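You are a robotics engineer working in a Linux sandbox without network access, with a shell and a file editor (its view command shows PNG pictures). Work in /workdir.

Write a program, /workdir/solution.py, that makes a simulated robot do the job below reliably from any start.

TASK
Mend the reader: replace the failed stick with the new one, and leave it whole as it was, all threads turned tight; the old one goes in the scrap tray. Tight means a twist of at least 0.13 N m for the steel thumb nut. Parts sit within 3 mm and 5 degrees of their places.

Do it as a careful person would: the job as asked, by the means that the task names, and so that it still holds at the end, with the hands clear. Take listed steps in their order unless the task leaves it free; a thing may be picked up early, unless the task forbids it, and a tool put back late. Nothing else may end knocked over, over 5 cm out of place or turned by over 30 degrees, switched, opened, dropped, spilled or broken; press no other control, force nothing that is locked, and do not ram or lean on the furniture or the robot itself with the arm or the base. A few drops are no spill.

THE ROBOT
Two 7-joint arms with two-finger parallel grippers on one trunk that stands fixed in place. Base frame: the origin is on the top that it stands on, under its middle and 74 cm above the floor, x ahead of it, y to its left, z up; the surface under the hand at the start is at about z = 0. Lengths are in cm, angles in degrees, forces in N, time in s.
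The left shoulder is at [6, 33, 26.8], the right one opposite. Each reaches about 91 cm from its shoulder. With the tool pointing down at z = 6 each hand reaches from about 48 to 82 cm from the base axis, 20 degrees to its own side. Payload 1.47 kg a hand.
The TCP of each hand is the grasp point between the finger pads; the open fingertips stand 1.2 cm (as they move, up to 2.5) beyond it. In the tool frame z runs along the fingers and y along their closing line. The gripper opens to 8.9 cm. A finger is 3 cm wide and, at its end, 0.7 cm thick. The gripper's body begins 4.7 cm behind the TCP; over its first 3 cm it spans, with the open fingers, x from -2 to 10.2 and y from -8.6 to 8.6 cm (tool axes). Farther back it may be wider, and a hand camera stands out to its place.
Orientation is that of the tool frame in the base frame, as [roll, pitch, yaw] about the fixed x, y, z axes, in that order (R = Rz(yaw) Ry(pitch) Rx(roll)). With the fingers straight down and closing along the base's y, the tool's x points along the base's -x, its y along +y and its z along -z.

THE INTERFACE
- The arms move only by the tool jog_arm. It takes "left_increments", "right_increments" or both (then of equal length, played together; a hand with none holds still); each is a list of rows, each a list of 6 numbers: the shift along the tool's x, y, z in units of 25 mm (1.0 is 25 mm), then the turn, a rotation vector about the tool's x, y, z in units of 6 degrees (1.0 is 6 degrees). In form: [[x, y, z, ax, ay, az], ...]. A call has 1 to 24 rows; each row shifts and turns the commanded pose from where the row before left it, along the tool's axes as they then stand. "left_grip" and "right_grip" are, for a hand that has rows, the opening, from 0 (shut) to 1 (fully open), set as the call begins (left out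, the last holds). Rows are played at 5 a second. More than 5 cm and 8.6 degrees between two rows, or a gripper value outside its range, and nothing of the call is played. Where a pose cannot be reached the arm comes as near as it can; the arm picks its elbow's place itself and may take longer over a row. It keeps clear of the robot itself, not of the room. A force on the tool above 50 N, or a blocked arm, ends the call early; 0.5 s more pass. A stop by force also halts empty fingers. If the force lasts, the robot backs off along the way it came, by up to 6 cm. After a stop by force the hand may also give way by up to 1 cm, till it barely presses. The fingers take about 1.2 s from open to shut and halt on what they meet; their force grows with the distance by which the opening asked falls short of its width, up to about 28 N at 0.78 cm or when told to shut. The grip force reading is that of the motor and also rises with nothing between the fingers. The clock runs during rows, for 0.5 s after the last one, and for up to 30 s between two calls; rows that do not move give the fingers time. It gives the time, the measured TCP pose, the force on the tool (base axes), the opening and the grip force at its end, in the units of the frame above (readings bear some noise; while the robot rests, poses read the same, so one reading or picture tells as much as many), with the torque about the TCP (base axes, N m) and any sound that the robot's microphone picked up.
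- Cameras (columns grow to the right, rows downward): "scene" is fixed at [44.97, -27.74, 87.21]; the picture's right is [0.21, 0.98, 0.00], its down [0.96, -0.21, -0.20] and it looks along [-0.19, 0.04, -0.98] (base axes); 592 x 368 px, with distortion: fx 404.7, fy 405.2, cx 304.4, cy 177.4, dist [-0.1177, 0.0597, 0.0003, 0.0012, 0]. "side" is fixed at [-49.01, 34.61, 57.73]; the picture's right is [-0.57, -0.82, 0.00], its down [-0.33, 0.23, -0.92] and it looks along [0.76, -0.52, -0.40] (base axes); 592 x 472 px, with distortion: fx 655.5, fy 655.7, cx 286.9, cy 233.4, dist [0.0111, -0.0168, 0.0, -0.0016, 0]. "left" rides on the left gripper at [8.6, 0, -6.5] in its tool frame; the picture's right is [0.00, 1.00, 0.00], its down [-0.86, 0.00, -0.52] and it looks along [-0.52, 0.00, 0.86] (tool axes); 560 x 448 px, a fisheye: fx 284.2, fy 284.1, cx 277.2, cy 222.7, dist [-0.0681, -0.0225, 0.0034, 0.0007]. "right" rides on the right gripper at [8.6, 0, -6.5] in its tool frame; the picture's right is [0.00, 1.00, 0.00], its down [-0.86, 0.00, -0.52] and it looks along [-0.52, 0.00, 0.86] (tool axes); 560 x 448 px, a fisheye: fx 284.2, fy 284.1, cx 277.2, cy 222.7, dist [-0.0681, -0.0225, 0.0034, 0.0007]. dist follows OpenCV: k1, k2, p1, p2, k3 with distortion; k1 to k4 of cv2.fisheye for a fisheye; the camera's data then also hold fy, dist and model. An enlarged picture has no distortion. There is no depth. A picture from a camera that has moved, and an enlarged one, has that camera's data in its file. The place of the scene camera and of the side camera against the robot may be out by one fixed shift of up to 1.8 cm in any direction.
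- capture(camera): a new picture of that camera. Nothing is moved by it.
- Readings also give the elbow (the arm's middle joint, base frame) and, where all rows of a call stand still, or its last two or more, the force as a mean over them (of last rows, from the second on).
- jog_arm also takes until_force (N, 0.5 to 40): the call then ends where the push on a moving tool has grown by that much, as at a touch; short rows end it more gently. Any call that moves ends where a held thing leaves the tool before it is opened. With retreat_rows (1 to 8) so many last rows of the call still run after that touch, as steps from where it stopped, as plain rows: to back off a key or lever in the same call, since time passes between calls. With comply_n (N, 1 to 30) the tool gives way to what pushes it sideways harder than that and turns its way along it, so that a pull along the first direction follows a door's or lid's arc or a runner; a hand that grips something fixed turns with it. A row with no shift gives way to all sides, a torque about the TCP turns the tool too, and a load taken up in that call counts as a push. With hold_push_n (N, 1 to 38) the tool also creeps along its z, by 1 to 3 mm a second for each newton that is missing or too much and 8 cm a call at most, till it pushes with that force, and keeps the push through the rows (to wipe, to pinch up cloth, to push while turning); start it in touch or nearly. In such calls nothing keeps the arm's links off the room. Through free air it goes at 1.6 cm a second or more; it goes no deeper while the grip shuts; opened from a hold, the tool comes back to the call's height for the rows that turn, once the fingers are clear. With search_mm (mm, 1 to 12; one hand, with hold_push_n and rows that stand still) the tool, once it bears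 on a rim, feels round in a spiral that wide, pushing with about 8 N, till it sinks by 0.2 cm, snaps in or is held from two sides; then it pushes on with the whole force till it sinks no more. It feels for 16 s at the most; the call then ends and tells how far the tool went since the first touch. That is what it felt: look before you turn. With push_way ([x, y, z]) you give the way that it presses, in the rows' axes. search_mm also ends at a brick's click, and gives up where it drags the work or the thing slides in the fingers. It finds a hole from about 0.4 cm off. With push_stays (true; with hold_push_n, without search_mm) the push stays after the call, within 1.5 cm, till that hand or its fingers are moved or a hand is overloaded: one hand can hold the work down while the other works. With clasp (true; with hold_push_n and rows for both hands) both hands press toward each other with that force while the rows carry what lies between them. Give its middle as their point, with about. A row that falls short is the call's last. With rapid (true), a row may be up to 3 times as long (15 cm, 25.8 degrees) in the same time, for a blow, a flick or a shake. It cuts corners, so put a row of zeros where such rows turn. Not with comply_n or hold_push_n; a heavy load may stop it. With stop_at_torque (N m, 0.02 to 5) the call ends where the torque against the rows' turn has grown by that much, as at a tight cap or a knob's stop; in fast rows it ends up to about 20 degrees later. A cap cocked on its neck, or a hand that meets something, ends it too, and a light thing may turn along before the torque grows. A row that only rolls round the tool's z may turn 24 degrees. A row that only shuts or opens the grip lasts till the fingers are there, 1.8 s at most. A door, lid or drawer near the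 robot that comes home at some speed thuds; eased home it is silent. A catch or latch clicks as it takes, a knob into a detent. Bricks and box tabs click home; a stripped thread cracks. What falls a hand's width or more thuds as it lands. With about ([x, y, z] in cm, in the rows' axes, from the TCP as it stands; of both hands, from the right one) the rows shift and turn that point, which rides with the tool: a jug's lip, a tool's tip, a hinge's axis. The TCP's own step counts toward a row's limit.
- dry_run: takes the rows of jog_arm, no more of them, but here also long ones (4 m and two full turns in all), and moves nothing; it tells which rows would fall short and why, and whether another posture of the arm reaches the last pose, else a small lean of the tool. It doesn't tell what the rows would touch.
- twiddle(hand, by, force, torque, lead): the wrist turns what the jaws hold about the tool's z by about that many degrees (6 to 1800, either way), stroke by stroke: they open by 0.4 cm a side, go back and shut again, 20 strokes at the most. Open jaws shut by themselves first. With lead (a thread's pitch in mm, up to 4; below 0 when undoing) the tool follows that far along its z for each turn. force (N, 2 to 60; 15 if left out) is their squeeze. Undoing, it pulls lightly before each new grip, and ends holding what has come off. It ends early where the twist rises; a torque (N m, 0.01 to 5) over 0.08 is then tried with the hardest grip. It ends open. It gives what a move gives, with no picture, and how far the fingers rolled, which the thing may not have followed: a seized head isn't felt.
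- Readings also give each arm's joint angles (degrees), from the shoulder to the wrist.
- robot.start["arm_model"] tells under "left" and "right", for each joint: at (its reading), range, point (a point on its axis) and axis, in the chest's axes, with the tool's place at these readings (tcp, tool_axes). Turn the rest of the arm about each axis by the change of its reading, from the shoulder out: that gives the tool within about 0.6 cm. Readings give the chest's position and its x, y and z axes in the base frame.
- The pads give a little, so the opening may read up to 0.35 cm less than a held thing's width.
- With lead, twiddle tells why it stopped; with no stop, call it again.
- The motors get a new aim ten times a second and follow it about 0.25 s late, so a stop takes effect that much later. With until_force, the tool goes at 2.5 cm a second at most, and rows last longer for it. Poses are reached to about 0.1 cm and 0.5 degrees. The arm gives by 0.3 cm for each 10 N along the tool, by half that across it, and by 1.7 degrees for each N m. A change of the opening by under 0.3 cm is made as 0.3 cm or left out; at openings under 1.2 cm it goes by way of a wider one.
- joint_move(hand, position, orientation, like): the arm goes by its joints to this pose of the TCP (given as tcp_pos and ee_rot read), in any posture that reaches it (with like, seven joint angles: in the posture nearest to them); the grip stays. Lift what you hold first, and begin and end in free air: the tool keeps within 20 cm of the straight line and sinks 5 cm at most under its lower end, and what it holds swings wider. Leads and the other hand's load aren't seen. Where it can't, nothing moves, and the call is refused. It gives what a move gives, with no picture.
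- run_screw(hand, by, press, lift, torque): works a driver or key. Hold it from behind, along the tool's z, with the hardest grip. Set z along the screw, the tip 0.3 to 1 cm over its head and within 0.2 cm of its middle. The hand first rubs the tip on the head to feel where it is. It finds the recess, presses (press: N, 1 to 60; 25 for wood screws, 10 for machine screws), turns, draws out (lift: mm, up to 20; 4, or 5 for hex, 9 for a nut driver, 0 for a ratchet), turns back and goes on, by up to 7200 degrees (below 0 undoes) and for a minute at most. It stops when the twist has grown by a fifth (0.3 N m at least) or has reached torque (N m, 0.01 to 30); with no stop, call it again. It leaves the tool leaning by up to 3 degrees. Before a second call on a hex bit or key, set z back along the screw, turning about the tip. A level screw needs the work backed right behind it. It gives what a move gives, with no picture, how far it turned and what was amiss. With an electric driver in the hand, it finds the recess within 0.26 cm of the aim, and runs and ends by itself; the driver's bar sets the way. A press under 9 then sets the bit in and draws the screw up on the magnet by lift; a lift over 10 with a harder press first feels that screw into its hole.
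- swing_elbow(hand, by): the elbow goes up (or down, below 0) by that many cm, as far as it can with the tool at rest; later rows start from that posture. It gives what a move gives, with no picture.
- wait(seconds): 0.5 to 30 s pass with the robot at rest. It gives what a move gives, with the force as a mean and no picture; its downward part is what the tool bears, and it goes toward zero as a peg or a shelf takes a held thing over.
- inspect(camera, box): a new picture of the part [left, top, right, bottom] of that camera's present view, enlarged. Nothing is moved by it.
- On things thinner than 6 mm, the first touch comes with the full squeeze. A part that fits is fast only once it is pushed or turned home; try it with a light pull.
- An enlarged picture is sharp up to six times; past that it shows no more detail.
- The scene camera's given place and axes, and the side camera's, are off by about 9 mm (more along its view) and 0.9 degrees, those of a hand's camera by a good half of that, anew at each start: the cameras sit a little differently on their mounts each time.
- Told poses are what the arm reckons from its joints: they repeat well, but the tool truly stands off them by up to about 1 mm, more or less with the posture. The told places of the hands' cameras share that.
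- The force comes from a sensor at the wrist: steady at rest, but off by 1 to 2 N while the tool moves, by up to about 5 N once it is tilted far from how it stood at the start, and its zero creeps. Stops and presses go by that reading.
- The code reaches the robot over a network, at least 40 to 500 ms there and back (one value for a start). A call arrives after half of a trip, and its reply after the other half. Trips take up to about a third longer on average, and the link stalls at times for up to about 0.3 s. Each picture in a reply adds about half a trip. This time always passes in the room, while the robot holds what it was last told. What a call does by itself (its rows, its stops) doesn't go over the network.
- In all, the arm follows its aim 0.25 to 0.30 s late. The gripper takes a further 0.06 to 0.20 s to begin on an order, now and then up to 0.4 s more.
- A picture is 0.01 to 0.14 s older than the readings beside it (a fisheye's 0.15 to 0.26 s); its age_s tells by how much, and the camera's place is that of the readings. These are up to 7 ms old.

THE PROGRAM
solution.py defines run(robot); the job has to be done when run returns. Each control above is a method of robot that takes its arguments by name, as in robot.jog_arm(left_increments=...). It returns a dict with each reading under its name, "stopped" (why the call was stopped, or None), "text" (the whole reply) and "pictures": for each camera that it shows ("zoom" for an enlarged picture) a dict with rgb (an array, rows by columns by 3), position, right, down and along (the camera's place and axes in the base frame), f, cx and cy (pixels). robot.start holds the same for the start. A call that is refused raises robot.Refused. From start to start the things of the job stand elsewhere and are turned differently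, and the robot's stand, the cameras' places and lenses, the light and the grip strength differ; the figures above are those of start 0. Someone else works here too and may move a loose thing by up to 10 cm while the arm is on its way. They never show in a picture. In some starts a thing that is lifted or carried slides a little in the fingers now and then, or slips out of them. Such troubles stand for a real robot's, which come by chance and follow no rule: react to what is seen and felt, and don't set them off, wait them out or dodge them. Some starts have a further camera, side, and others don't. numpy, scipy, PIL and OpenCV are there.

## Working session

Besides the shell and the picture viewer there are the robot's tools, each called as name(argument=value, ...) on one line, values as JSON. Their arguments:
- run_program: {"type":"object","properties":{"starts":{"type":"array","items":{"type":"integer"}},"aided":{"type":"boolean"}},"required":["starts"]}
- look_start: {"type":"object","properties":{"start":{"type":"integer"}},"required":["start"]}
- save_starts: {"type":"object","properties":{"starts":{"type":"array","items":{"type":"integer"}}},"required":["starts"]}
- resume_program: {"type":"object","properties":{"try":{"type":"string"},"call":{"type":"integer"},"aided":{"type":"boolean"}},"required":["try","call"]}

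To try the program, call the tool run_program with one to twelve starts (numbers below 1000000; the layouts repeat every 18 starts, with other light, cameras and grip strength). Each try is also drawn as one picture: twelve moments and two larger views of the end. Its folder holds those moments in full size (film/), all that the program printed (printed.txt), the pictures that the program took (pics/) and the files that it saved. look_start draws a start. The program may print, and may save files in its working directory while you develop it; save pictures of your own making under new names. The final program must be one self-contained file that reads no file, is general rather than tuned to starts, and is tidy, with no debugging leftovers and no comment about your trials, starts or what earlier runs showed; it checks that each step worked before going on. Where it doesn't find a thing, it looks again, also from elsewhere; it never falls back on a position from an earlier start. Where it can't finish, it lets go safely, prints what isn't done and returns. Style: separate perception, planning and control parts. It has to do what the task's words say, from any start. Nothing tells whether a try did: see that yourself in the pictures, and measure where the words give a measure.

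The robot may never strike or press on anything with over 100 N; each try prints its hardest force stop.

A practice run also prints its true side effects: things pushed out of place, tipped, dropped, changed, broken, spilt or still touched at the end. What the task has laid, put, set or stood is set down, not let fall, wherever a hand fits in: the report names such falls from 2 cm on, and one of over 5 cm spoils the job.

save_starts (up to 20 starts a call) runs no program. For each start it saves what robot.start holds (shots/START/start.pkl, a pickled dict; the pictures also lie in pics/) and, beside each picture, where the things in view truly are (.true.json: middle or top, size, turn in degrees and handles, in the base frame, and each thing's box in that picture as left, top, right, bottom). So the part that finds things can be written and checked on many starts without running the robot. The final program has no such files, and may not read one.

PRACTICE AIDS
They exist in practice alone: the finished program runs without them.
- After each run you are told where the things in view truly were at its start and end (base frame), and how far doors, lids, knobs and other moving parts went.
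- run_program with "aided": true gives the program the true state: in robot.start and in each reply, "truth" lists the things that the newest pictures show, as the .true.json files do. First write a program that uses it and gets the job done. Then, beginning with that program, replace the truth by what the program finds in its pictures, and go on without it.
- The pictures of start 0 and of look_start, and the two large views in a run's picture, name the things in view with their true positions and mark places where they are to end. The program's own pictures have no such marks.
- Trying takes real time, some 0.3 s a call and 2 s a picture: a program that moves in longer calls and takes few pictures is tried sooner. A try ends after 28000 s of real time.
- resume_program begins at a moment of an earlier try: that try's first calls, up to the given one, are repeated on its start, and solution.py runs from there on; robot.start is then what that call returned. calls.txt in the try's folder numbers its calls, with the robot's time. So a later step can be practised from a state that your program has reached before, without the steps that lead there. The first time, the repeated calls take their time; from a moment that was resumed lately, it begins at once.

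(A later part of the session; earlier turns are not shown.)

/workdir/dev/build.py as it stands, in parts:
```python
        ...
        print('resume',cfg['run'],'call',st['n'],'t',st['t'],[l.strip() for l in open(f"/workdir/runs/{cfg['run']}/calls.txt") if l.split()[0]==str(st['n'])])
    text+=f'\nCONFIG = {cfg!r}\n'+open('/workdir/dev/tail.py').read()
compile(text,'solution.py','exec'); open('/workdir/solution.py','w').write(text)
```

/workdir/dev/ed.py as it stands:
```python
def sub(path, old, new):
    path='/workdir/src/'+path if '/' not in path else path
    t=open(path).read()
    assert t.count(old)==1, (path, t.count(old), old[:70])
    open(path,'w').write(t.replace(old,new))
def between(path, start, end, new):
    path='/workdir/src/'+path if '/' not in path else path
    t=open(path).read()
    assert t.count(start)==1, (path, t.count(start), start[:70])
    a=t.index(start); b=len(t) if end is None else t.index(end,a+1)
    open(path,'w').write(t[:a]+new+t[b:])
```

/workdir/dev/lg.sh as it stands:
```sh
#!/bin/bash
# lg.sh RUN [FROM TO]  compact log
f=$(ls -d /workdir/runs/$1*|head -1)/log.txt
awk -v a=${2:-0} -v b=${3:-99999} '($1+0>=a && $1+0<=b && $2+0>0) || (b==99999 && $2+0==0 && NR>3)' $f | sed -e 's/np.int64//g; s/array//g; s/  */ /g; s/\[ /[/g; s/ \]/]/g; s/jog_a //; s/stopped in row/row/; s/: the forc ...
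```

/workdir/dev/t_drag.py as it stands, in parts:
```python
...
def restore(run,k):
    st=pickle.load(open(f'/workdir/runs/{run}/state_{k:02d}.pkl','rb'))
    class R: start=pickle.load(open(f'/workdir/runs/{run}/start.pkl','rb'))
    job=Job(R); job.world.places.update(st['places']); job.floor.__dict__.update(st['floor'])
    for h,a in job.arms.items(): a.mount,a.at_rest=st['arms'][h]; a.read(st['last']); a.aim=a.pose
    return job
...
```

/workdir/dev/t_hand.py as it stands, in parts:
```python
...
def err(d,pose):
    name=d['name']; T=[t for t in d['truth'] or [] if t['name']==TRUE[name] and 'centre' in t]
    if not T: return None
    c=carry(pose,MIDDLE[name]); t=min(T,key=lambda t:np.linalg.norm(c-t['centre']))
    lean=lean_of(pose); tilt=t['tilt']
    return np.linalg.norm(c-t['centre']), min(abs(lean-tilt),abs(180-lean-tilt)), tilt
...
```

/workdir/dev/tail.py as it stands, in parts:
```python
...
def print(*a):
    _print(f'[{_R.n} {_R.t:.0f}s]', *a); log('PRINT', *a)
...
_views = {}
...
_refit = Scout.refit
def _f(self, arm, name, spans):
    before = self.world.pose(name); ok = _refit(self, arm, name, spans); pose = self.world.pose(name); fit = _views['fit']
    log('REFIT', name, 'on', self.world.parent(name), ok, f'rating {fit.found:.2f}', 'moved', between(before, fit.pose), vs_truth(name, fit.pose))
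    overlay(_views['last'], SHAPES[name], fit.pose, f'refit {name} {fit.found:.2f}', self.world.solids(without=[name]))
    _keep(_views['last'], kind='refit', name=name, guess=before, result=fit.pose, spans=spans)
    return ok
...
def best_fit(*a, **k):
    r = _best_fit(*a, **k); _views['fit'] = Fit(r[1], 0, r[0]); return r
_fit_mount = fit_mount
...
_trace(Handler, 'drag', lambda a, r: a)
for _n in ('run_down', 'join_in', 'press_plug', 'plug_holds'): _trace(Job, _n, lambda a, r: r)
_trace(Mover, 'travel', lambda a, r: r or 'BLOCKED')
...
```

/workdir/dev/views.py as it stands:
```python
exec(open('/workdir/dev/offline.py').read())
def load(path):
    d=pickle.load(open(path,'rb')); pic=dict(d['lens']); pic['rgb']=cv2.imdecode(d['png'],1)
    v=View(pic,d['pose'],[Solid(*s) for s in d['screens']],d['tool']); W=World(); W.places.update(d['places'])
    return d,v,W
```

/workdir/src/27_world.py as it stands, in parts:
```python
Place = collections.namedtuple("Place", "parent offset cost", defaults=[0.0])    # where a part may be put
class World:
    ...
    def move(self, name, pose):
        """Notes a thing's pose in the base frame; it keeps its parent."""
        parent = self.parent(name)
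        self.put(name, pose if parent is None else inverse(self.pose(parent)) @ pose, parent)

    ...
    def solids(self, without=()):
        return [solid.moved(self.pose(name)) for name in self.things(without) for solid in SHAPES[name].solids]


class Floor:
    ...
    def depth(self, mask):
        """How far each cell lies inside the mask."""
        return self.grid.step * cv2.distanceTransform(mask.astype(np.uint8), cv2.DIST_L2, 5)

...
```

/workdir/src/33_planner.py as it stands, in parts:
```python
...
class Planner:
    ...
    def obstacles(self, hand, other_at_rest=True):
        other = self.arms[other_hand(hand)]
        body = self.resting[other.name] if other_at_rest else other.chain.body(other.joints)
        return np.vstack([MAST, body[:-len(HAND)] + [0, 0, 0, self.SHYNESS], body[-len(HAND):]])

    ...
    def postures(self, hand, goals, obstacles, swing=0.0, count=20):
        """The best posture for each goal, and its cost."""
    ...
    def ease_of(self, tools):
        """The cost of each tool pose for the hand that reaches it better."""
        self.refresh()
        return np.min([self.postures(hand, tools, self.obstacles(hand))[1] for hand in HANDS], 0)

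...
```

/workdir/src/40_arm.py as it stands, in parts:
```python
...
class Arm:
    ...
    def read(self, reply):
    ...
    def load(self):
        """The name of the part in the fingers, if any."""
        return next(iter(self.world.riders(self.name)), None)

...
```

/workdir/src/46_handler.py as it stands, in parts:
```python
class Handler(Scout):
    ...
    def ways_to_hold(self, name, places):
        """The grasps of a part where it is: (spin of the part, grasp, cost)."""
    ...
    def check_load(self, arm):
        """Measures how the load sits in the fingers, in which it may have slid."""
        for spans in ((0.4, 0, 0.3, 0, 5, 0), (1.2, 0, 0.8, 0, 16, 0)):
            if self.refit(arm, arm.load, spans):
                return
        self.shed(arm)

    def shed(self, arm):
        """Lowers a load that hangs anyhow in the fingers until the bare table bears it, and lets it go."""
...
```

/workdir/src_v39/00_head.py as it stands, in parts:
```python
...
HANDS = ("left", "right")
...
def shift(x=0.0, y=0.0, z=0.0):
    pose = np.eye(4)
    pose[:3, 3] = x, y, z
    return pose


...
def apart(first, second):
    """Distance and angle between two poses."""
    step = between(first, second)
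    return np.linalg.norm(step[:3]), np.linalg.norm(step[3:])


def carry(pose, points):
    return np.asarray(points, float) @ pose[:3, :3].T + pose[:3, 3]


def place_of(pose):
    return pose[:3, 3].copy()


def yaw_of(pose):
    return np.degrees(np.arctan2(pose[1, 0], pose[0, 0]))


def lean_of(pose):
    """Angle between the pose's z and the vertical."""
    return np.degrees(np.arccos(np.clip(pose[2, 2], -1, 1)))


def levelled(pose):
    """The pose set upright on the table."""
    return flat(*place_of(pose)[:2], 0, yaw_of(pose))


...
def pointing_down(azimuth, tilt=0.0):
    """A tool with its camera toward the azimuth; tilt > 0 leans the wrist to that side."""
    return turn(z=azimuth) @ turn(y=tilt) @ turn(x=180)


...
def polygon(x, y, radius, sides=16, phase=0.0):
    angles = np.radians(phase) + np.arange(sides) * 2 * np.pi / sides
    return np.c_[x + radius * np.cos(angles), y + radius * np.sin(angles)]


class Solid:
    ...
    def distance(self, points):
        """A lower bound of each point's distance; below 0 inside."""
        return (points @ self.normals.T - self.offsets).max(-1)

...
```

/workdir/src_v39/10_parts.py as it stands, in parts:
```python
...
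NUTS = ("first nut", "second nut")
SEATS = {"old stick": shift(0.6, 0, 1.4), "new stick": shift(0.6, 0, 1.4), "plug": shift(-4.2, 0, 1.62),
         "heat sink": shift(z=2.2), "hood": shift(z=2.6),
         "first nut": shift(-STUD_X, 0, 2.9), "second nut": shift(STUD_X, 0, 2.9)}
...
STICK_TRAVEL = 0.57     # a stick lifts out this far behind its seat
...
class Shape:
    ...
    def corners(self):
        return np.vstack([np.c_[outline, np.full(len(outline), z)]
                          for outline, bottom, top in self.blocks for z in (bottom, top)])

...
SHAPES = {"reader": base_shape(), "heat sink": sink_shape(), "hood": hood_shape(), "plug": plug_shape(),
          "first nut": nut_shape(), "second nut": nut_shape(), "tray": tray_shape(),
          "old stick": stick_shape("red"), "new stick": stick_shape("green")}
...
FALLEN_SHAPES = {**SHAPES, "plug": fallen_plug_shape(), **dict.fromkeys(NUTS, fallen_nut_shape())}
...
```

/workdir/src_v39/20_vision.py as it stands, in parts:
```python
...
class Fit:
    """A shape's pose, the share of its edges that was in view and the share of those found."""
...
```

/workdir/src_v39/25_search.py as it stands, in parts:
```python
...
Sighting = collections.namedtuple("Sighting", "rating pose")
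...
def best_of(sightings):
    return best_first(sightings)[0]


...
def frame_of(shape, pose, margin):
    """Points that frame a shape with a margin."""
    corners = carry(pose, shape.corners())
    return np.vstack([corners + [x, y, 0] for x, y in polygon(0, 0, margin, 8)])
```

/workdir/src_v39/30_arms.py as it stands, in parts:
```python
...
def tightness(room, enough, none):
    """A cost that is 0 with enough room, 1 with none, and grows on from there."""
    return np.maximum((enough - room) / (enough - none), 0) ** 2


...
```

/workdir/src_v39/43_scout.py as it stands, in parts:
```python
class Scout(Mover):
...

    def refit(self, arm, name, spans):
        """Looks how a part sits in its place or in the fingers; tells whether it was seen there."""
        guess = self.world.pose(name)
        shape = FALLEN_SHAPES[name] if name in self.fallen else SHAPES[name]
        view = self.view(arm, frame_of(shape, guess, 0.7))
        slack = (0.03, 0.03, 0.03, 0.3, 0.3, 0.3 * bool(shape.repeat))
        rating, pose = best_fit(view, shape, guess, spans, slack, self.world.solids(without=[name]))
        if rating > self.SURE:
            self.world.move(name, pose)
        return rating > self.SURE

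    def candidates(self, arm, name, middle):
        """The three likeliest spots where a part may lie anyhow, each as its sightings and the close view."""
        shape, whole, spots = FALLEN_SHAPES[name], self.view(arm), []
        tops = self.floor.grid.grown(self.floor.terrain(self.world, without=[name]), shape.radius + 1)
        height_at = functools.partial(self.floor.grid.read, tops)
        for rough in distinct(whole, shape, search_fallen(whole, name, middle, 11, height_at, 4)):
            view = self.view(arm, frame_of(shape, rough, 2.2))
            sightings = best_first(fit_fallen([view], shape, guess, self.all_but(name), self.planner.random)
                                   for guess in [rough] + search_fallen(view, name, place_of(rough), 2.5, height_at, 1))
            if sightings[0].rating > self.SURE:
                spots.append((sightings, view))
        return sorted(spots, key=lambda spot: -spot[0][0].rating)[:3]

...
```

```bash
cd /workdir; cat > /tmp/h2.py <<'EOF'
import pickle,numpy as np,collections
np.set_printoptions(precision=1,suppress=True,linewidth=200)
R=[r for r in pickle.load(open('/tmp/hand.pkl','rb')) if r[2]['narrow'][1] is not None]
def old(res):
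    for k in ('narrow','wide'):
        if res[k][0]>.52: return k
def new(res,enough=.88,keys=('wide','p-18','p18','p-36','p36'),pref=1.06):
    if res['narrow'][0]>enough: return 'narrow'
    k=max(('narrow',)+keys,key=lambda k:res[k][0]*(pref if k=='narrow' else 1))
    return k if res[k][0]>.52 else None
def stats(tag,f,show=False):
    bad=collections.Counter(); none=0; E=collections.defaultdict(list)
    for p,name,res in R:
        k=f(res)
        if k is None:
            none+=1
            if show: print('  none',p[14:],name,'tilt',res['narrow'][1][2],{a:round(b[0],2) for a,b in res.items()})
            continue
        e=res[k][1]; E[name].append(e[:2])
        if e[0]>.25 or e[1]>5:
            bad[name]+=1
            if show: print('  bad',p[14:],name,k,'tilt',e[2],{a:(round(float(b[0]),2),round(float(b[1][0]),2),round(b[1][1])) for a,b in res.items() if a in('narrow','wide',k) or b[1][0]<.15 and b[1][1]<4})
    print(tag,'none',none,'bad',dict(bad),{n:np.percentile(np.array(e)*[10,1],90,axis=0) for n,e in E.items()})
stats('old',old)
for pref in (1.0,1.06,1.15):
  for keys in (('wide',),('mid',),('wide','p-18','p18','p-36','p36'),('mid','p-18','p18','p-36','p36')):
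    stats(f'{pref} {keys}',lambda r:new(r,.88,keys,pref))
stats('x',lambda r:new(r,.88,('wide','mid','p-18','p18','p-36','p36'),1.06),True)
print({k:np.mean([r[2][k][3] for r in R]) for k in R[0][2]})
EOF
python3 /tmp/h2.py | sed 's/{.first nut.: array.*//' | cut -c1-330
```

```text
old none 11 bad {'old stick': 39, 'new stick': 40, 'first nut': 8, 'plug': 6, 'second nut': 1} 
1.0 ('wide',) none 11 bad {'old stick': 39, 'new stick': 40, 'plug': 7, 'first nut': 9, 'second nut': 2, 'heat sink': 1} 
1.0 ('mid',) none 13 bad {'old stick': 39, 'new stick': 40, 'first nut': 7, 'plug': 6, 'second nut': 3} 
1.0 ('wide', 'p-18', 'p18', 'p-36', 'p36') none 10 bad {'old stick': 39, 'new stick': 40, 'plug': 11, 'first nut': 8, 'second nut': 2} 
1.0 ('mid', 'p-18', 'p18', 'p-36', 'p36') none 11 bad {'old stick': 39, 'new stick': 40, 'plug': 11, 'first nut': 7, 'second nut': 3} 
1.06 ('wide',) none 11 bad {'old stick': 39, 'new stick': 40, 'first nut': 8, 'plug': 4, 'second nut': 2} 
1.06 ('mid',) none 13 bad {'old stick': 39, 'new stick': 40, 'first nut': 6, 'plug': 4, 'second nut': 2} 
1.06 ('wide', 'p-18', 'p18', 'p-36', 'p36') none 10 bad {'old stick': 39, 'new stick': 40, 'first nut': 7, 'plug': 4, 'second nut': 2} 
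1.06 ('mid', 'p-18', 'p18', 'p-36', 'p36') none 11 bad {'old stick': 39, 'new stick': 40, 'first nut': 6, 'plug': 4, 'second nut': 2} 
1.15 ('wide',) none 11 bad {'old stick': 39, 'new stick': 40, 'first nut': 8, 'plug': 5, 'second nut': 1} 
1.15 ('mid',) none 13 bad {'old stick': 39, 'new stick': 40, 'first nut': 6, 'plug': 5, 'second nut': 1} 
1.15 ('wide', 'p-18', 'p18', 'p-36', 'p36') none 10 bad {'old stick': 39, 'new stick': 40, 'first nut': 7, 'plug': 4, 'second nut': 1} 
1.15 ('mid', 'p-18', 'p18', 'p-36', 'p36') none 11 bad {'old stick': 39, 'new stick': 40, 'first nut': 6, 'plug': 4, 'second nut': 1} 
  bad 033_start25/v_0514.pkl old stick narrow tilt 90 {'narrow': (0.98, 0.06, 90), 'wide': (0.98, 0.07, 90)}
  bad 033_start25/v_0532.pkl new stick narrow tilt 90 {'narrow': (0.94, 0.06, 90), 'wide': (0.94, 0.06, 90)}
  bad 033_start26/v_0522.pkl old stick narrow tilt 90 {'narrow': (0.92, 0.14, 89), 'wide': (0.92, 0.29, 83)}
  bad 033_start28/v_0452.pkl old stick narrow tilt 90 {'narrow': (0.97, 0.05, 90), 'wide': (0.97, 0.05, 90)}
  bad 033_start28/v_0470.pkl new stick narrow tilt 90 {'narrow': (0.92, 0.07, 89), 'wide': (0.92, 0.08, 89)}
  bad 033_start29/v_0690.pkl old stick narrow tilt 90 {'narrow': (0.88, 0.09, 89), 'wide': (0.85, 0.23, 84)}
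  bad 033_start31/v_0496.pkl old stick narrow tilt 90 {'narrow': (0.95, 0.03, 90), 'wide': (0.94, 0.03, 90)}
  bad 033_start31/v_0514.pkl new stick narrow tilt 90 {'narrow': (0.95, 0.06, 89), 'wide': (0.94, 0.07, 89)}
  bad 033_start34/v_0585.pkl old stick narrow tilt 90 {'narrow': (0.94, 0.14, 90), 'wide': (0.94, 0.14, 89)}
  bad 033_start34/v_0604.pkl new stick narrow tilt 90 {'narrow': (0.95, 0.08, 90), 'wide': (0.95, 0.08, 90)}
  bad 034_start43/v_0455.pkl old stick narrow tilt 90 {'narrow': (0.98, 0.12, 90), 'wide': (0.97, 0.12, 90)}
  bad 034_start43/v_0477.pkl new stick narrow tilt 90 {'narrow': (0.95, 0.11, 90), 'wide': (0.95, 0.11, 90)}
  bad 034_start44/v_0450.pkl old stick narrow tilt 90 {'narrow': (0.94, 0.12, 90), 'wide': (0.95, 0.12, 90)}
  bad 034_start44/v_0481.pkl new stick narrow tilt 90 {'narrow': (0.93, 0.13, 89), 'wide': (0.91, 0.13, 89)}
  bad 034_start44/v_0622.pkl first nut narrow tilt 1 {'narrow': (0.98, 0.26, 0), 'wide': (0.95, 0.29, 0)}
  bad 034_start45/v_0545.pkl old stick narrow tilt 90 {'narrow': (0.66, 0.61, 90), 'wide': (0.67, 0.58, 90)}
  bad 034_start45/v_0584.pkl old stick narrow tilt 90 {'narrow': (0.9, 0.07, 88), 'wide': (0.9, 0.04, 87)}
  bad 034_start45/v_0607.pkl new stick narrow tilt 89 {'narrow': (0.99, 0.13, 88), 'wide': (0.99, 0.13, 88)}
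  bad 034_start46/v_0445.pkl old stick narrow tilt 91 {'narrow': (0.91, 0.16, 87), 'wide': (0.91, 0.14, 88)}
  bad 034_start46/v_0467.pkl new stick narrow tilt 90 {'narrow': (0.94, 0.1, 90), 'wide': (0.94, 0.1, 90)}
  none 034_start46/v_0660.pkl first nut tilt 90 {'narrow': np.float64(0.37), 'wide': np.float64(0.46), 'mid': np.float64(0.4), 'p-36': np.float64(0.0), 'p-18': np.float64(0.27), 'p18': np.float64(0.42), 'p36': np.float64(0.16)}
  none 034_start46/v_0692.pkl first nut tilt 90 {'narrow': np.float64(0.41), 'wide': np.float64(0.42), 'mid': np.float64(0.46), 'p-36': np.float64(0.0), 'p-18': np.float64(0.32), 'p18': np.float64(0.43), 'p36': np.float64(0.14)}
  bad 034_start47/v_0446.pkl old stick narrow tilt 89 {'narrow': (0.91, 0.12, 88), 'wide': (0.91, 0.12, 88)}
  bad 034_start47/v_0469.pkl new stick narrow tilt 90 {'narrow': (0.99, 0.08, 90), 'wide': (0.99, 0.08, 90)}
  bad 034_start48/v_0472.pkl old stick narrow tilt 90 {'narrow': (0.88, 0.14, 89), 'wide': (0.86, 0.14, 89)}
  bad 034_start48/v_0492.pkl new stick narrow tilt 90 {'narrow': (0.93, 0.05, 90), 'wide': (0.93, 0.05, 90)}
  bad 034_start49/v_0478.pkl old stick narrow tilt 90 {'narrow': (0.89, 0.09, 90), 'wide': (0.91, 0.09, 90)}
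  bad 034_start50/v_0442.pkl old stick narrow tilt 90 {'narrow': (0.94, 0.1, 90), 'wide': (0.94, 0.13, 88)}
  bad 034_start50/v_0471.pkl new stick narrow tilt 90 {'narrow': (0.95, 0.09, 90), 'wide': (0.96, 0.1, 90)}
  bad 034_start51/v_0532.pkl old stick narrow tilt 90 {'narrow': (0.96, 0.05, 90), 'wide': (0.96, 0.05, 90)}
  bad 034_start51/v_0550.pkl new stick narrow tilt 90 {'narrow': (0.95, 0.07, 90), 'wide': (0.95, 0.07, 90)}
  none 034_start51/v_0637.pkl heat sink tilt 31 {'narrow': np.float64(0.25), 'wide': np.float64(0.26), 'mid': np.float64(0.24), 'p-36': np.float64(0.47), 'p-18': np.float64(0.45), 'p18': np.float64(0.27), 'p36': np.float64(0.18)}
  none 034_start51/v_0663.pkl heat sink tilt 30 {'narrow': np.float64(0.29), 'wide': np.float64(0.3), 'mid': np.float64(0.26), 'p-36': np.float64(0.16), 'p-18': np.float64(0.27), 'p18': np.float64(0.28), 'p36': np.float64(0.11)}
  none 034_start51/v_0704.pkl heat sink tilt 7 {'narrow': np.float64(0.18), 'wide': np.float64(0.31), 'mid': np.float64(0.23), 'p-36': np.float64(0.32), 'p-18': np.float64(0.31), 'p18': np.float64(0.2), 'p36': np.float64(0.21)}
  bad 034_start52/v_0438.pkl old stick narrow tilt 90 {'narrow': (0.94, 0.06, 90), 'wide': (0.94, 0.06, 90)}
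  bad 034_start52/v_0468.pkl new stick narrow tilt 90 {'narrow': (0.94, 0.06, 90), 'wide': (0.94, 0.06, 90)}
  bad 034_start53/v_0454.pkl old stick narrow tilt 90 {'narrow': (0.78, 0.31, 89), 'wide': (0.79, 0.58, 79)}
  bad 034_start53/v_0476.pkl new stick narrow tilt 90 {'narrow': (0.93, 0.07, 90), 'wide': (0.89, 0.91, 90)}
  bad 034_start53/v_0541.pkl plug narrow tilt 0 {'narrow': (0.92, 0.27, 0), 'wide': (0.88, 0.17, 2)}
  bad 037_start36/v_0460.pkl old stick narrow tilt 90 {'narrow': (0.92, 0.17, 88), 'wide': (0.92, 0.2, 87)}
  bad 037_start38/v_0171.pkl first nut narrow tilt 0 {'narrow': (0.97, 0.29, 0), 'wide': (0.97, 0.32, 0), 'p-18': (0.95, 0.07, 2)}
  bad 037_start38/v_0465.pkl old stick narrow tilt 90 {'narrow': (0.91, 0.07, 90), 'wide': (0.85, 0.43, 87)}
  bad 037_start38/v_0483.pkl new stick narrow tilt 90 {'narrow': (0.94, 0.08, 90), 'wide': (0.94, 0.09, 90)}
  none 037_start38/v_0655.pkl first nut tilt 140 {'narrow': np.float64(0.0), 'wide': np.float64(0.0), 'mid': np.float64(0.0), 'p-36': np.float64(0.24), 'p-18': np.float64(0.0), 'p18': np.float64(0.0), 'p36': np.float64(0.0)}
  bad 037_start38/v_0719.pkl first nut narrow tilt 179 {'narrow': (0.95, 0.27, 1), 'wide': (0.95, 0.29, 1)}
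  bad 037_start38/v_0774.pkl second nut narrow tilt 0 {'narrow': (0.97, 0.25, 0), 'wide': (0.97, 0.29, 0), 'p-18': (0.93, 0.08, 2)}
  bad 037_start39/v_0459.pkl old stick narrow tilt 90 {'narrow': (0.98, 0.21, 88), 'wide': (0.98, 0.21, 88)}
  bad 037_start39/v_0487.pkl new stick narrow tilt 90 {'narrow': (0.94, 0.13, 90), 'wide': (0.94, 0.14, 90)}
  none 037_start39/v_0633.pkl plug tilt 1 {'narrow': np.float64(0.44), 'wide': np.float64(0.44), 'mid': np.float64(0.45), 'p-36': np.float64(0.24), 'p-18': np.float64(0.47), 'p18': np.float64(0.33), 'p36': np.float64(0.06)}
  bad 037_start40/v_0447.pkl old stick narrow tilt 90 {'narrow': (0.95, 0.03, 90), 'wide': (0.95, 0.03, 90)}
  bad 037_start40/v_0505.pkl new stick narrow tilt 90 {'narrow': (0.98, 0.13, 87), 'wide': (0.98, 0.14, 87)}
  bad 037_start40/v_0522.pkl new stick narrow tilt 90 {'narrow': (0.95, 0.14, 89), 'wide': (0.95, 0.13, 89)}
  bad 037_start41/v_0559.pkl old stick narrow tilt 90 {'narrow': (0.99, 0.11, 90), 'wide': (0.99, 0.11, 90)}
  bad 037_start41/v_0589.pkl new stick narrow tilt 90 {'narrow': (0.98, 0.07, 88), 'wide': (0.99, 0.06, 88)}
  bad 037_start41/v_0647.pkl plug narrow tilt 0 {'narrow': (0.8, 0.28, 0), 'wide': (0.79, 0.18, 0)}
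  bad 037_start60/v_0171.pkl first nut narrow tilt 0 {'narrow': (0.96, 0.25, 0), 'wide': (0.96, 0.54, 1)}
  bad 037_start60/v_0448.pkl old stick narrow tilt 90 {'narrow': (0.91, 0.12, 89), 'wide': (0.91, 0.25, 87)}
  bad 037_start60/v_0476.pkl new stick narrow tilt 90 {'narrow': (0.91, 0.13, 87), 'wide': (0.91, 0.16, 87)}
  bad 037_start60/v_0791.pkl second nut mid tilt 177 {'narrow': (0.74, 0.11, 3), 'wide': (0.8, 0.67, 1), 'mid': (0.82, 0.52, 2), 'p-18': (0.59, 0.12, 0)}
  bad 037_start64/v_0540.pkl old stick p-18 tilt 90 {'narrow': (0.66, 0.29, 89), 'wide': (0.85, 0.62, 79), 'p-18': (0.85, 0.58, 79)}
  bad 037_start64/v_0558.pkl new stick narrow tilt 90 {'narrow': (0.85, 0.25, 88), 'wide': (0.88, 0.24, 87)}
  bad 037_start67/v_0505.pkl old stick narrow tilt 90 {'narrow': (0.99, 0.07, 90), 'wide': (0.99, 0.07, 90)}
  bad 037_start67/v_0526.pkl new stick narrow tilt 90 {'narrow': (0.99, 0.08, 89), 'wide': (0.99, 0.09, 89)}
  bad 037_start69/v_0504.pkl old stick narrow tilt 90 {'narrow': (0.94, 0.08, 90), 'wide': (0.93, 0.04, 90)}
  bad 037_start69/v_0523.pkl new stick narrow tilt 90 {'narrow': (0.99, 0.07, 90), 'wide': (0.98, 0.06, 90)}
  none 037_start69/v_0621.pkl heat sink tilt 32 {'narrow': np.float64(0.38), 'wide': np.float64(0.35), 'mid': np.float64(0.32), 'p-36': np.float64(0.5), 'p-18': np.float64(0.3), 'p18': np.float64(0.34), 'p36': np.float64(0.17)}
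  bad 037_start70/v_0453.pkl old stick narrow tilt 90 {'narrow': (0.99, 0.07, 89), 'wide': (0.99, 0.07, 89)}
  bad 037_start70/v_0478.pkl new stick narrow tilt 90 {'narrow': (0.91, 0.1, 89), 'wide': (0.9, 0.1, 90)}
  bad 038_start72/v_0096.pkl new stick narrow tilt 90 {'narrow': (0.96, 0.04, 90), 'wide': (0.96, 0.04, 90)}
  bad 038_start73/v_0231.pkl first nut wide tilt 67 {'narrow': (0.34, 0.16, 0), 'wide': (0.7, 1.08, 6)}
  none 038_start73/v_0293.pkl first nut tilt 179 {'narrow': np.float64(0.45), 'wide': np.float64(0.46), 'mid': np.float64(0.45), 'p-36': np.float64(0.18), 'p-18': np.float64(0.45), 'p18': np.float64(0.33), 'p36': np.float64(0.0)}
  bad 038_start73/v_0383.pkl first nut wide tilt 112 {'narrow': (0.37, 0.12, 1), 'wide': (0.69, 1.07, 5), 'mid': (0.4, 0.13, 1)}
  none 038_start73/v_0418.pkl first nut tilt 40 {'narrow': np.float64(0.45), 'wide': np.float64(0.45), 'mid': np.float64(0.45), 'p-36': np.float64(0.2), 'p-18': np.float64(0.42), 'p18': np.float64(0.44), 'p36': np.float64(0.42)}
  bad 038_start85/v_0071.pkl new stick narrow tilt 90 {'narrow': (0.94, 0.06, 90), 'wide': (0.94, 0.06, 90)}
  bad 038_start90/v_0099.pkl new stick narrow tilt 91 {'narrow': (0.99, 0.05, 89), 'wide': (0.99, 0.05, 89)}
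  bad 039_start108/v_0462.pkl old stick narrow tilt 90 {'narrow': (0.92, 0.05, 88), 'wide': (0.91, 0.06, 88)}
  bad 039_start108/v_0611.pkl new stick narrow tilt 87 {'narrow': (0.95, 0.1, 84), 'wide': (0.95, 0.1, 84)}
  bad 039_start113/v_0525.pkl old stick p18 tilt 90 {'narrow': (0.72, 0.06, 89), 'wide': (0.88, 1.14, 85), 'p18': (0.89, 1.17, 84)}
  bad 039_start113/v_0543.pkl old stick narrow tilt 90 {'narrow': (0.89, 0.08, 90), 'wide': (0.89, 0.08, 90)}
  bad 039_start113/v_0566.pkl new stick narrow tilt 90 {'narrow': (0.86, 0.08, 89), 'wide': (0.86, 0.08, 89)}
  bad 039_start114/v_0448.pkl old stick narrow tilt 91 {'narrow': (0.89, 0.05, 88), 'wide': (0.89, 0.05, 89)}
  bad 039_start114/v_0468.pkl new stick narrow tilt 90 {'narrow': (0.99, 0.05, 89), 'wide': (0.99, 0.05, 89)}
  bad 039_start116/v_0493.pkl old stick narrow tilt 90 {'narrow': (0.91, 0.09, 90), 'wide': (0.88, 0.44, 81)}
  bad 039_start116/v_0531.pkl new stick narrow tilt 90 {'narrow': (0.97, 0.12, 88), 'wide': (0.96, 0.13, 88)}
  bad 039_start116/v_0548.pkl new stick narrow tilt 90 {'narrow': (0.96, 0.16, 90), 'wide': (0.78, 0.32, 88)}
  bad 039_start119/v_0173.pkl first nut narrow tilt 0 {'narrow': (0.97, 0.26, 0), 'wide': (0.97, 0.28, 0)}
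  bad 039_start119/v_0443.pkl old stick narrow tilt 90 {'narrow': (0.89, 0.12, 88), 'wide': (0.78, 0.18, 89)}
  bad 039_start119/v_0466.pkl new stick narrow tilt 90 {'narrow': (0.99, 0.05, 90), 'wide': (0.99, 0.05, 90)}
  bad 039_start121/v_0444.pkl plug wide tilt 12 {'narrow': (0.8, 0.49, 6), 'wide': (0.95, 0.29, 0)}
  bad 039_start121/v_0600.pkl old stick narrow tilt 90 {'narrow': (0.98, 0.11, 89), 'wide': (0.98, 0.12, 90)}
  bad 039_start121/v_0621.pkl new stick narrow tilt 90 {'narrow': (0.99, 0.04, 89), 'wide': (0.99, 0.04, 89)}
  bad 039_start122/v_0382.pkl plug p18 tilt 5 {'narrow': (0.73, 0.11, 1), 'wide': (0.72, 0.1, 0), 'mid': (0.73, 0.12, 1), 'p18': (0.82, 0.42, 5)}
  bad 039_start122/v_0446.pkl old stick narrow tilt 90 {'narrow': (0.93, 0.05, 90), 'wide': (0.92, 0.05, 90)}
  bad 039_start122/v_0464.pkl new stick narrow tilt 90 {'narrow': (0.95, 0.07, 90), 'wide': (0.95, 0.07, 90)}
  bad 039_start123/v_0485.pkl old stick narrow tilt 90 {'narrow': (0.98, 0.03, 90), 'wide': (0.98, 0.03, 90)}
  bad 039_start123/v_0506.pkl new stick narrow tilt 90 {'narrow': (0.99, 0.09, 90), 'wide': (0.99, 0.1, 90)}
  bad 039_start124/v_0448.pkl old stick narrow tilt 90 {'narrow': (0.99, 0.06, 89), 'wide': (0.99, 0.07, 88)}
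  bad 039_start124/v_0470.pkl new stick narrow tilt 90 {'narrow': (0.89, 0.03, 89), 'wide': (0.9, 0.04, 89)}
  bad 039_start125/v_0461.pkl old stick narrow tilt 90 {'narrow': (0.9, 0.06, 89), 'wide': (0.82, 0.69, 78)}
  bad 039_start125/v_0501.pkl new stick narrow tilt 90 {'narrow': (0.97, 0.05, 90), 'wide': (0.97, 0.05, 90)}
  bad 039_start125/v_0519.pkl new stick narrow tilt 90 {'narrow': (0.92, 0.07, 90), 'wide': (0.93, 0.07, 90)}
  bad 039_start125/v_0563.pkl new stick narrow tilt 90 {'narrow': (0.94, 0.05, 90), 'wide': (0.94, 0.05, 90)}
x none 10 bad {'old stick': 39, 'new stick': 40, 'first nut': 7, 'plug': 4, 'second nut': 2} 
{'narrow': np.float64(0.15953361649032177), 'wide': np.float64(0.16938719107526903), 'mid': np.float64(0.15952138490752632), 'p-36': np.float64(0.1638103144795698), 'p-18': np.float64(0.1608683729268818), 'p18': np.float64(0.1613276345677419), 'p36': np.float64(0.15920908439354908)}
```

```bash
cd /workdir; cat > /tmp/h3.py <<'EOF'
__name__='x'; exec(open('/workdir/dev/t_hand.py').read())
R=pickle.load(open('/tmp/hand.pkl','rb'))
for p,name,res in R:
    if res['narrow'][1] is None: continue
    tilt=res['narrow'][1][2]; d=None
    if name=='plug' and (tilt>9 or res['narrow'][0]<.66) or name in NUTS and 12<tilt<45:
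        d,v,W=load(p); shape=SHAPES[name]; slack=(0.03,0.03,0.03,0.3,0.3,0)
        r,pose=best_fit(v,shape,d['guess'],(0.8,0,0.6,0,40,0),slack,W.solids(without=[name])); res['w40']=(r,err(d,pose))
        print(p[14:-4],name[:4],tilt,round(lean_of(d['guess'])),*[f"{k} {res[k][0]:.2f}/{res[k][1][0]:.2f}/{res[k][1][1]:.0f}" for k in ('narrow','wide','w40',max(('p-36','p-18','p18','p36'),key=lambda k:res[k][0]))])
EOF
python3 /tmp/h3.py | cut -c1-150
```

```text
033_start29/v_0450 plug 88 90 narrow 0.91/0.05/1 wide 0.91/0.05/1 w40 0.91/0.04/1 p-18 0.77/0.09/6
033_start29/v_0479 plug 87 90 narrow 0.92/0.05/1 wide 0.92/0.05/1 w40 0.92/0.05/1 p-18 0.92/0.05/1
033_start29/v_0508 plug 88 90 narrow 0.85/0.11/0 wide 0.85/0.17/0 w40 0.85/0.16/0 p-18 0.88/0.39/7
033_start29/v_0561 plug 91 90 narrow 0.90/0.06/0 wide 0.90/0.06/0 w40 0.90/0.06/0 p-18 0.84/0.11/4
037_start38/v_0400 plug 11 0 narrow 0.71/0.09/6 wide 0.79/0.15/1 w40 0.80/0.15/1 p-18 0.81/0.15/1
037_start39/v_0578 plug 90 90 narrow 0.81/0.07/0 wide 0.81/0.06/0 w40 0.81/0.06/0 p-18 0.76/0.03/7
037_start39/v_0633 plug 1 0 narrow 0.44/0.07/0 wide 0.44/0.83/11 w40 0.46/0.40/7 p-18 0.47/0.37/7
037_start41/v_0404 plug 5 0 narrow 0.58/0.09/1 wide 0.66/0.06/1 w40 0.68/0.05/1 p18 0.66/0.20/1
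037_start64/v_0435 plug 90 90 narrow 0.87/0.12/1 wide 0.89/0.12/1 w40 0.78/0.13/5 p-18 0.73/0.10/7
037_start64/v_0471 plug 1 0 narrow 0.65/0.16/1 wide 0.43/0.23/8 w40 0.33/0.34/9 p-36 0.37/0.29/31
037_start67/v_0190 firs 31 0 narrow 0.35/0.44/26 wide 0.97/0.14/6 w40 0.98/0.07/3 p-36 0.98/0.15/0
037_start67/v_0427 plug 11 0 narrow 0.67/0.55/5 wide 0.84/0.12/1 w40 0.85/0.12/1 p18 0.84/0.12/1
038_start73/v_0418 firs 40 40 narrow 0.45/0.04/0 wide 0.45/0.02/0 w40 0.45/0.04/0 p18 0.44/0.29/3
039_start121/v_0444 plug 12 0 narrow 0.80/0.49/6 wide 0.95/0.29/0 w40 0.95/0.29/0 p18 0.95/0.28/0
039_start121/v_0488 plug 41 0 narrow 0.67/1.05/35 wide 0.64/0.70/40 w40 0.74/0.27/8 p36 0.91/0.25/1
```

```bash
cd /workdir; cat > /tmp/e1.py <<'EOF'
exec(open('/workdir/dev/ed.py').read())
between('43_scout.py', '    def refit(self', '    def candidates', '''    def refit(self, arm, name, *spans):
        """Looks how a part sits in its place or in the fingers; tells whether it was seen there.

        spans: how far to search; a wider search counts only if it fits clearly better.
        """
        guess, others = self.world.pose(name), self.world.solids(without=[name])
        shape = FALLEN_SHAPES[name] if name in self.fallen else SHAPES[name]
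        view = self.view(arm, frame_of(shape, guess, 0.7))
        slack = (0.03, 0.03, 0.03, 0.3, 0.3, 0.3 * bool(shape.repeat))
        margin = 1.13 if name == "plug" else 1.4    # the plug often swings in the fingers
        fits = [best_fit(view, shape, guess, each, slack, others) for each in spans]
        fits = [Sighting(rating / margin ** k, pose) for k, (rating, pose) in enumerate(fits) if rating > self.SURE]
        if fits:
            self.world.move(name, best_of(fits).pose)
        return bool(fits)

''')
sub('46_handler.py', '''        for spans in ((0.4, 0, 0.3, 0, 5, 0), (1.2, 0, 0.8, 0, 16, 0)):
            if self.refit(arm, arm.load, spans):
                return
        self.shed(arm)
''', '''        if not self.refit(arm, arm.load, (0.4, 0, 0.3, 0, 5, 0), (1.2, 0, 0.8, 0, 18, 0)):
            self.shed(arm)
''')
sub('/workdir/dev/tail.py', '''def _f(self, arm, name, spans):
    before = self.world.pose(name); ok = _refit(self, arm, name, spans); pose = self.world.pose(name); fit = _views['fit']
''', '''def _f(self, arm, name, *spans):
    _views['fits'] = []; before = self.world.pose(name); ok = _refit(self, arm, name, *spans); pose = self.world.pose(name)
    fit = min(_views['fits'], key=lambda f: apart(f.pose, pose)[0]) if ok else _views['fit']
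''')
sub('/workdir/dev/tail.py', '''_views['fit'] = Fit(r[1], 0, r[0]); return r''', '''_views['fit'] = Fit(r[1], 0, r[0]); _views.setdefault('fits', []).append(_views['fit']); return r''')
sub('/workdir/dev/tail.py', '''('run_down', 'join_in',''', '''('loosen', 'run_down', 'join_in',''')
EOF
python3 /tmp/e1.py; python3 dev/undefined.py; cat dev/ev.sh; for r in 039_start108 039_start122 039_start125 039_start113; do echo $r; grep -E "Trouble" runs/$r/printed.txt | cut -c1-120; done
```

```text
undefined {}
attrs set()
unused []
long lines []
#!/bin/bash
# ev.sh RUN [FROM TO] events only
/workdir/dev/lg.sh "$@" | grep -v -E '^ ?[0-9]+ [0-9.]+ ([lr] [0-9]+ \[|wait|ROUTE|APPROACH|CHOOSE_VISIT|COME_DOWN True|CLOSE_ON True|LOCATE True|CONFIRM True|MOVE_PART True|JOIN_IN True|TRAVEL True)' 
039_start108
[470 885s] Trouble: no hand reaches there; trying another way.
[470 885s] Trouble: no hand reaches there; trying another way.
[487 925s] Trouble: the fingers can't get at the new stick where it lies; trying another way.
[510 993s] Trouble: the fingers can't get at the new stick where it lies; trying another way.
[528 1045s] Trouble: the fingers can't get at the new stick where it lies; trying another way.
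[546 1095s] Trouble: the fingers can't get at the new stick where it lies; trying another way.
[565 1150s] Trouble: the fingers can't get at the new stick where it lies; trying another way.
[565 1150s] Trouble: the new stick does not go into its place; beginning the step again.
[566 1155s] Trouble: the fingers can't get at the new stick where it lies; trying another way.
039_start122
039_start125
[483 837s] Trouble: the new stick slipped out of the fingers; looking for it.
[700 1248s] Trouble: the first nut slipped out of the fingers; looking for it.
039_start113
[449 976s] Trouble: the old stick slipped out of the fingers; looking for it.
[488 1093s] Trouble: the old stick is not where it fell; looking for it.
```

```bash
cd /workdir; dev/ev.sh 039_start108 468 612 | grep -E "FIND_FALLEN|DRAG|PRINT|FALLEN new stick 2|BLOCK|SET_DOWN" | cut -c1-170 | head -40; grep -E "hold_push|push_n|n=5" runs/039_start108/log.txt | cut -c1-200 | head
```

```text
 470 884.8 PRINT Trouble: no hand reaches there; trying another way.
 470 884.8 PRINT Trouble: no hand reaches there; trying another way.
 487 925.3 FALLEN new stick 2 0.96 [25.08 -32.52 0.07] yaw -85.7 lean 2.8 ERR [-0.06 0.07 0.07] yaw 0.3 tilt 90
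 487 925.3 FALLEN new stick 2 0.95 [25.07 -32.52 0.09] yaw -85.7 lean 2.1 ERR [-0.07 0.06 0.08] yaw 0.3 tilt 90
 487 925.3 FIND_FALLEN new stick cpu 10.5
 487 925.3 DRAG ('new stick',) cpu 13.1
 487 925.3 PRINT Trouble: the fingers can't get at the new stick where it lies; trying another way.
 510 993.1 FALLEN new stick 2 0.77 [25.09 -36.51 0.02] yaw -86.2 lean 1.0 ERR [-0.03 -0.04 0.03] yaw -0.2 tilt 90
 510 993.1 FALLEN new stick 2 0.77 [25.09 -36.51 0.02] yaw -86.2 lean 1.0 ERR [-0.03 -0.04 0.03] yaw -0.2 tilt 90
 510 993.1 FIND_FALLEN new stick cpu 10.6
 510 993.1 DRAG ('new stick',) cpu 15.6
 510 993.1 PRINT Trouble: the fingers can't get at the new stick where it lies; trying another way.
 528 1044.7 FALLEN new stick 2 0.86 [25.1 -32.54 0.07] yaw -86.0 lean 2.4 ERR [0.06 0.04 0.08] yaw -0.0 tilt 90
 528 1044.7 FALLEN new stick 2 0.87 [25.1 -32.54 0.07] yaw -86.0 lean 2.6 ERR [0.06 0.04 0.07] yaw -0.0 tilt 90
 528 1044.7 FIND_FALLEN new stick cpu 11.6
 528 1044.7 DRAG ('new stick',) cpu 16.0
 528 1044.7 PRINT Trouble: the fingers can't get at the new stick where it lies; trying another way.
 546 1095.1 FALLEN new stick 2 0.79 [25.18 -36.45 -0.16] yaw -86.3 lean 0.8 ERR [0.16 -0.06 -0.17] yaw -0.3 tilt 90
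 546 1095.1 FALLEN new stick 2 0.79 [25.18 -36.45 -0.17] yaw -86.3 lean 0.8 ERR [0.16 -0.06 -0.17] yaw -0.3 tilt 90
 546 1095.1 FIND_FALLEN new stick cpu 15.0
 546 1095.1 DRAG ('new stick',) cpu 19.5
 546 1095.1 PRINT Trouble: the fingers can't get at the new stick where it lies; trying another way.
 565 1149.8 FALLEN new stick 2 0.90 [25.1 -32.67 0.01] yaw -86.1 lean 0.8 ERR [-0.01 0.01 0.01] yaw -0.1 tilt 90
 565 1149.8 FALLEN new stick 2 0.90 [25.1 -32.67 0.01] yaw -86.1 lean 0.8 ERR [-0.01 0.01 0.01] yaw -0.1 tilt 90
 565 1149.8 FIND_FALLEN new stick cpu 13.2
 565 1149.8 DRAG ('new stick',) cpu 17.8
 565 1149.8 PRINT Trouble: the fingers can't get at the new stick where it lies; trying another way.
 565 1149.8 PRINT Trouble: the new stick does not go into its place; beginning the step again.
 566 1154.6 PRINT Trouble: the fingers can't get at the new stick where it lies; trying another way.
 585 1207.7 FALLEN new stick 2 0.63 [23.19 -35.88 -0.03] yaw -86.3 lean 0.6 ERR [-0.02 0.1 -0.03] yaw -0.3 tilt 90
 585 1207.7 FALLEN new stick 2 0.63 [23.19 -35.88 -0.03] yaw -86.3 lean 0.5 ERR [-0.02 0.1 -0.03] yaw -0.3 tilt 90
 589 1221.3 FALLEN new stick 2 0.97 [23.22 -35.96 0.04] yaw -86.2 lean 1.6 ERR [-0.01 0.01 0.04] yaw -0.2 tilt 90
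 589 1221.3 FALLEN new stick 2 0.97 [23.22 -35.96 0.04] yaw -86.2 lean 1.5 ERR [-0.01 0.01 0.04] yaw -0.2 tilt 90
 589 1221.3 FIND_FALLEN new stick cpu 13.4
 589 1221.3 DRAG ('new stick',) cpu 17.4
 477  905.5   jog_a l 22 [ 5.66 -4.89 -2.85  0.    0.    0.  ] n=5 -> [25.49, -32.15, 3.13] [149.6, 0.0, -45.2] F [-1.8, -0.8, 4.9] T [0.15, 0.12, -0.07] w 0.0 q [ 71  49  -6  82  47  47 -10]  
 499  967.5   jog_a r 12 [ 2.45  2.84 -1.41  0.    0.    0.  ] n=5 -> [25.0, -36.51, 3.64] [-179.9, 30.0, -44.9] F [0.8, 2.2, 4.1] T [0.02, 0.04, 0.07] w 0.0 q [-19  -6  -3 161  14  54  12]  
 518 1022.9   jog_a r 12 [-0.01 -4.   -0.01  0.    0.    0.  ] n=5 -> [25.11, -32.59, 3.65] [179.7, 29.8, -0.1] F [1.0, -1.6, 3.4] T [-0.03, -0.02, 0.01] w 0.0   
 535 1069.3   jog_a r 12 [-0.01  4.    0.01  0.    0.    0.  ] n=5 -> [24.99, -36.49, 3.66] [180.0, 30.2, 0.2] F [1.0, 1.7, 3.9] T [0.03, 0.04, 0.01] w 0.0   
 554 1124.7   jog_a r 12 [-0.   -4.   -0.01  0.    0.    0.  ] n=5 -> [25.11, -32.47, 3.68] [179.6, 29.9, 0.0] F [0.0, -3.2, 6.9] T [-0.07, 0.14, 0.0] w 0.0   
 574 1180.3   jog_a r 12 [-1.74  3.46  1.01  0.    0.    0.  ] n=5 -> [23.04, -36.05, 3.65] [-179.9, 30.0, 0.1] F [1.8, 1.6, 3.4] T [-0.03, 0.05, 0.03] w 0.0 q [ -9  -8   2 162  -4  55  -4]  
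```

```bash
cd /workdir; cat > /tmp/e1.py <<'EOF'
exec(open('/workdir/dev/ed.py').read())
between('36_grasps.py', '    def lies_free(self', '    def ranked', '''    def cramped(self, name, poses):
        """Whether something stands where the fingers would be, for a part at each of these poses."""
        terrain, footprint = self.floor.terrain(self.world, [name]), 1.15 * self.footprint(name)
        return np.array([self.floor.grid.read(terrain, carry(pose, footprint)).any() for pose in poses])

    def lies_free(self, name):
        """Whether a part lies flat on the table, with room for the fingers round it."""
        pose = self.world.pose(name)
        return name != "plug" and lean_of(pose) < 8 and pose[2, 3] < 0.3 and not self.cramped(name, [pose])[0]

    def drags(self, name):
        """Shifts that draw a loose part out into the open, and their costs."""
        grid, solids, pose = self.floor.grid, self.world.solids(without=[name]), self.world.pose(name)
        points = carry(pose, np.vstack([SHAPES[name].points, SHAPES[name].corners()]))
        ways = np.array([(x, y, 0) for length in (4, 7, 10) for x, y in polygon(0, 0, length, 12)])
        shifts = np.array([shift(*way) for way in ways])
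        paths = points + np.array([0, 0.1, 0.3, 0.5, 0.75, 1])[:, None, None, None] * ways[:, None]
        gaps = np.min([solid.distance(paths) for solid in solids], axis=(0, 3))
        pushes = (gaps < np.minimum(gaps[0], 0.3) - 0.15).any(0) | grid.read(self.floor.clutter, paths[3:]).any((0, 2))
        room = grid.read(self.floor.depth(self.floor.terrain(self.world, [name]) == 0), paths[-1]).min(1)
        return shifts, 100 * pushes + 2 * tightness(room, 3, 0) + 8 * self.cramped(name, shifts @ levelled(pose))

''')
EOF
python3 /tmp/e1.py; cat > /tmp/d1.py <<'EOF'
__name__='x'; exec(open('/workdir/dev/t_drag.py').read())
for run in ('039_start108','037_start36'):
    job=restore(run,12); name='new stick'; pose=job.world.pose(name); print(place_of(pose),yaw_of(pose),place_of(job.world.pose('tray')))
    s,c=job.parking.drags(name); pl=job.planner
    e=np.min([pl.ease_of(s @ shift(*pose[:2,3], 3) @ pointing_down(yaw_of(pose) + azimuth)) for azimuth in (0, 180)], 0)
    print([(tuple(place_of(s[k])[:2].round(0).tolist()),round(float(c[k]),1),round(float(e[k]),1)) for k in np.argsort(c+e)[:8]])
    place=[Place("reader", SEATS["new stick"] @ shift(-STICK_TRAVEL - 0.04))]
    opts=job.ways_to_hold(name,place)
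    for h in HANDS: print(h, pl.postures(h,[pose@g for _,g,_ in opts],pl.obstacles(h))[1].round())
    print(job.parking.cramped(name,[pose]))
EOF
python3 /tmp/d1.py
```

```text
[ 25.1  -32.67   0.01] -86.08471906552633 [ 31.22 -35.65  -0.  ]
[((-2.0, -3.0), 0.0, 3.7), ((-0.0, -7.0), 8.7, 3.4), ((-0.0, -4.0), 8.7, 6.6), ((-3.0, 2.0), 0.4, 17.2), ((-3.0, -2.0), 0.0, 17.8), ((-4.0, 0.0), 0.0, 18.6), ((-4.0, -6.0), 0.1, 23.4), ((-0.0, -10.0), 8.7, 15.8)]
left [  0.   0. 102.   0. 103.   0.]
right [ 5.  7.  2. 11.  2.  2.]
[ True]
[ 17.2  -32.52  -0.  ] -86.58512205069233 [ 31.35 -35.57  -0.  ]
[((6.0, -4.0), 0.0, 3.3), ((4.0, 0.0), 0.0, 4.4), ((3.0, 2.0), 0.2, 5.0), ((7.0, 0.0), 8.2, 0.4), ((3.0, -2.0), 0.0, 8.9), ((6.0, 3.0), 10.0, 0.6), ((2.0, 3.0), 0.7, 15.1), ((9.0, -5.0), 9.5, 9.5)]
left [ 41.  40. 118.  41. 122.  40.]
right [47. 46. 46. 47. 46. 46.]
[ True]
```

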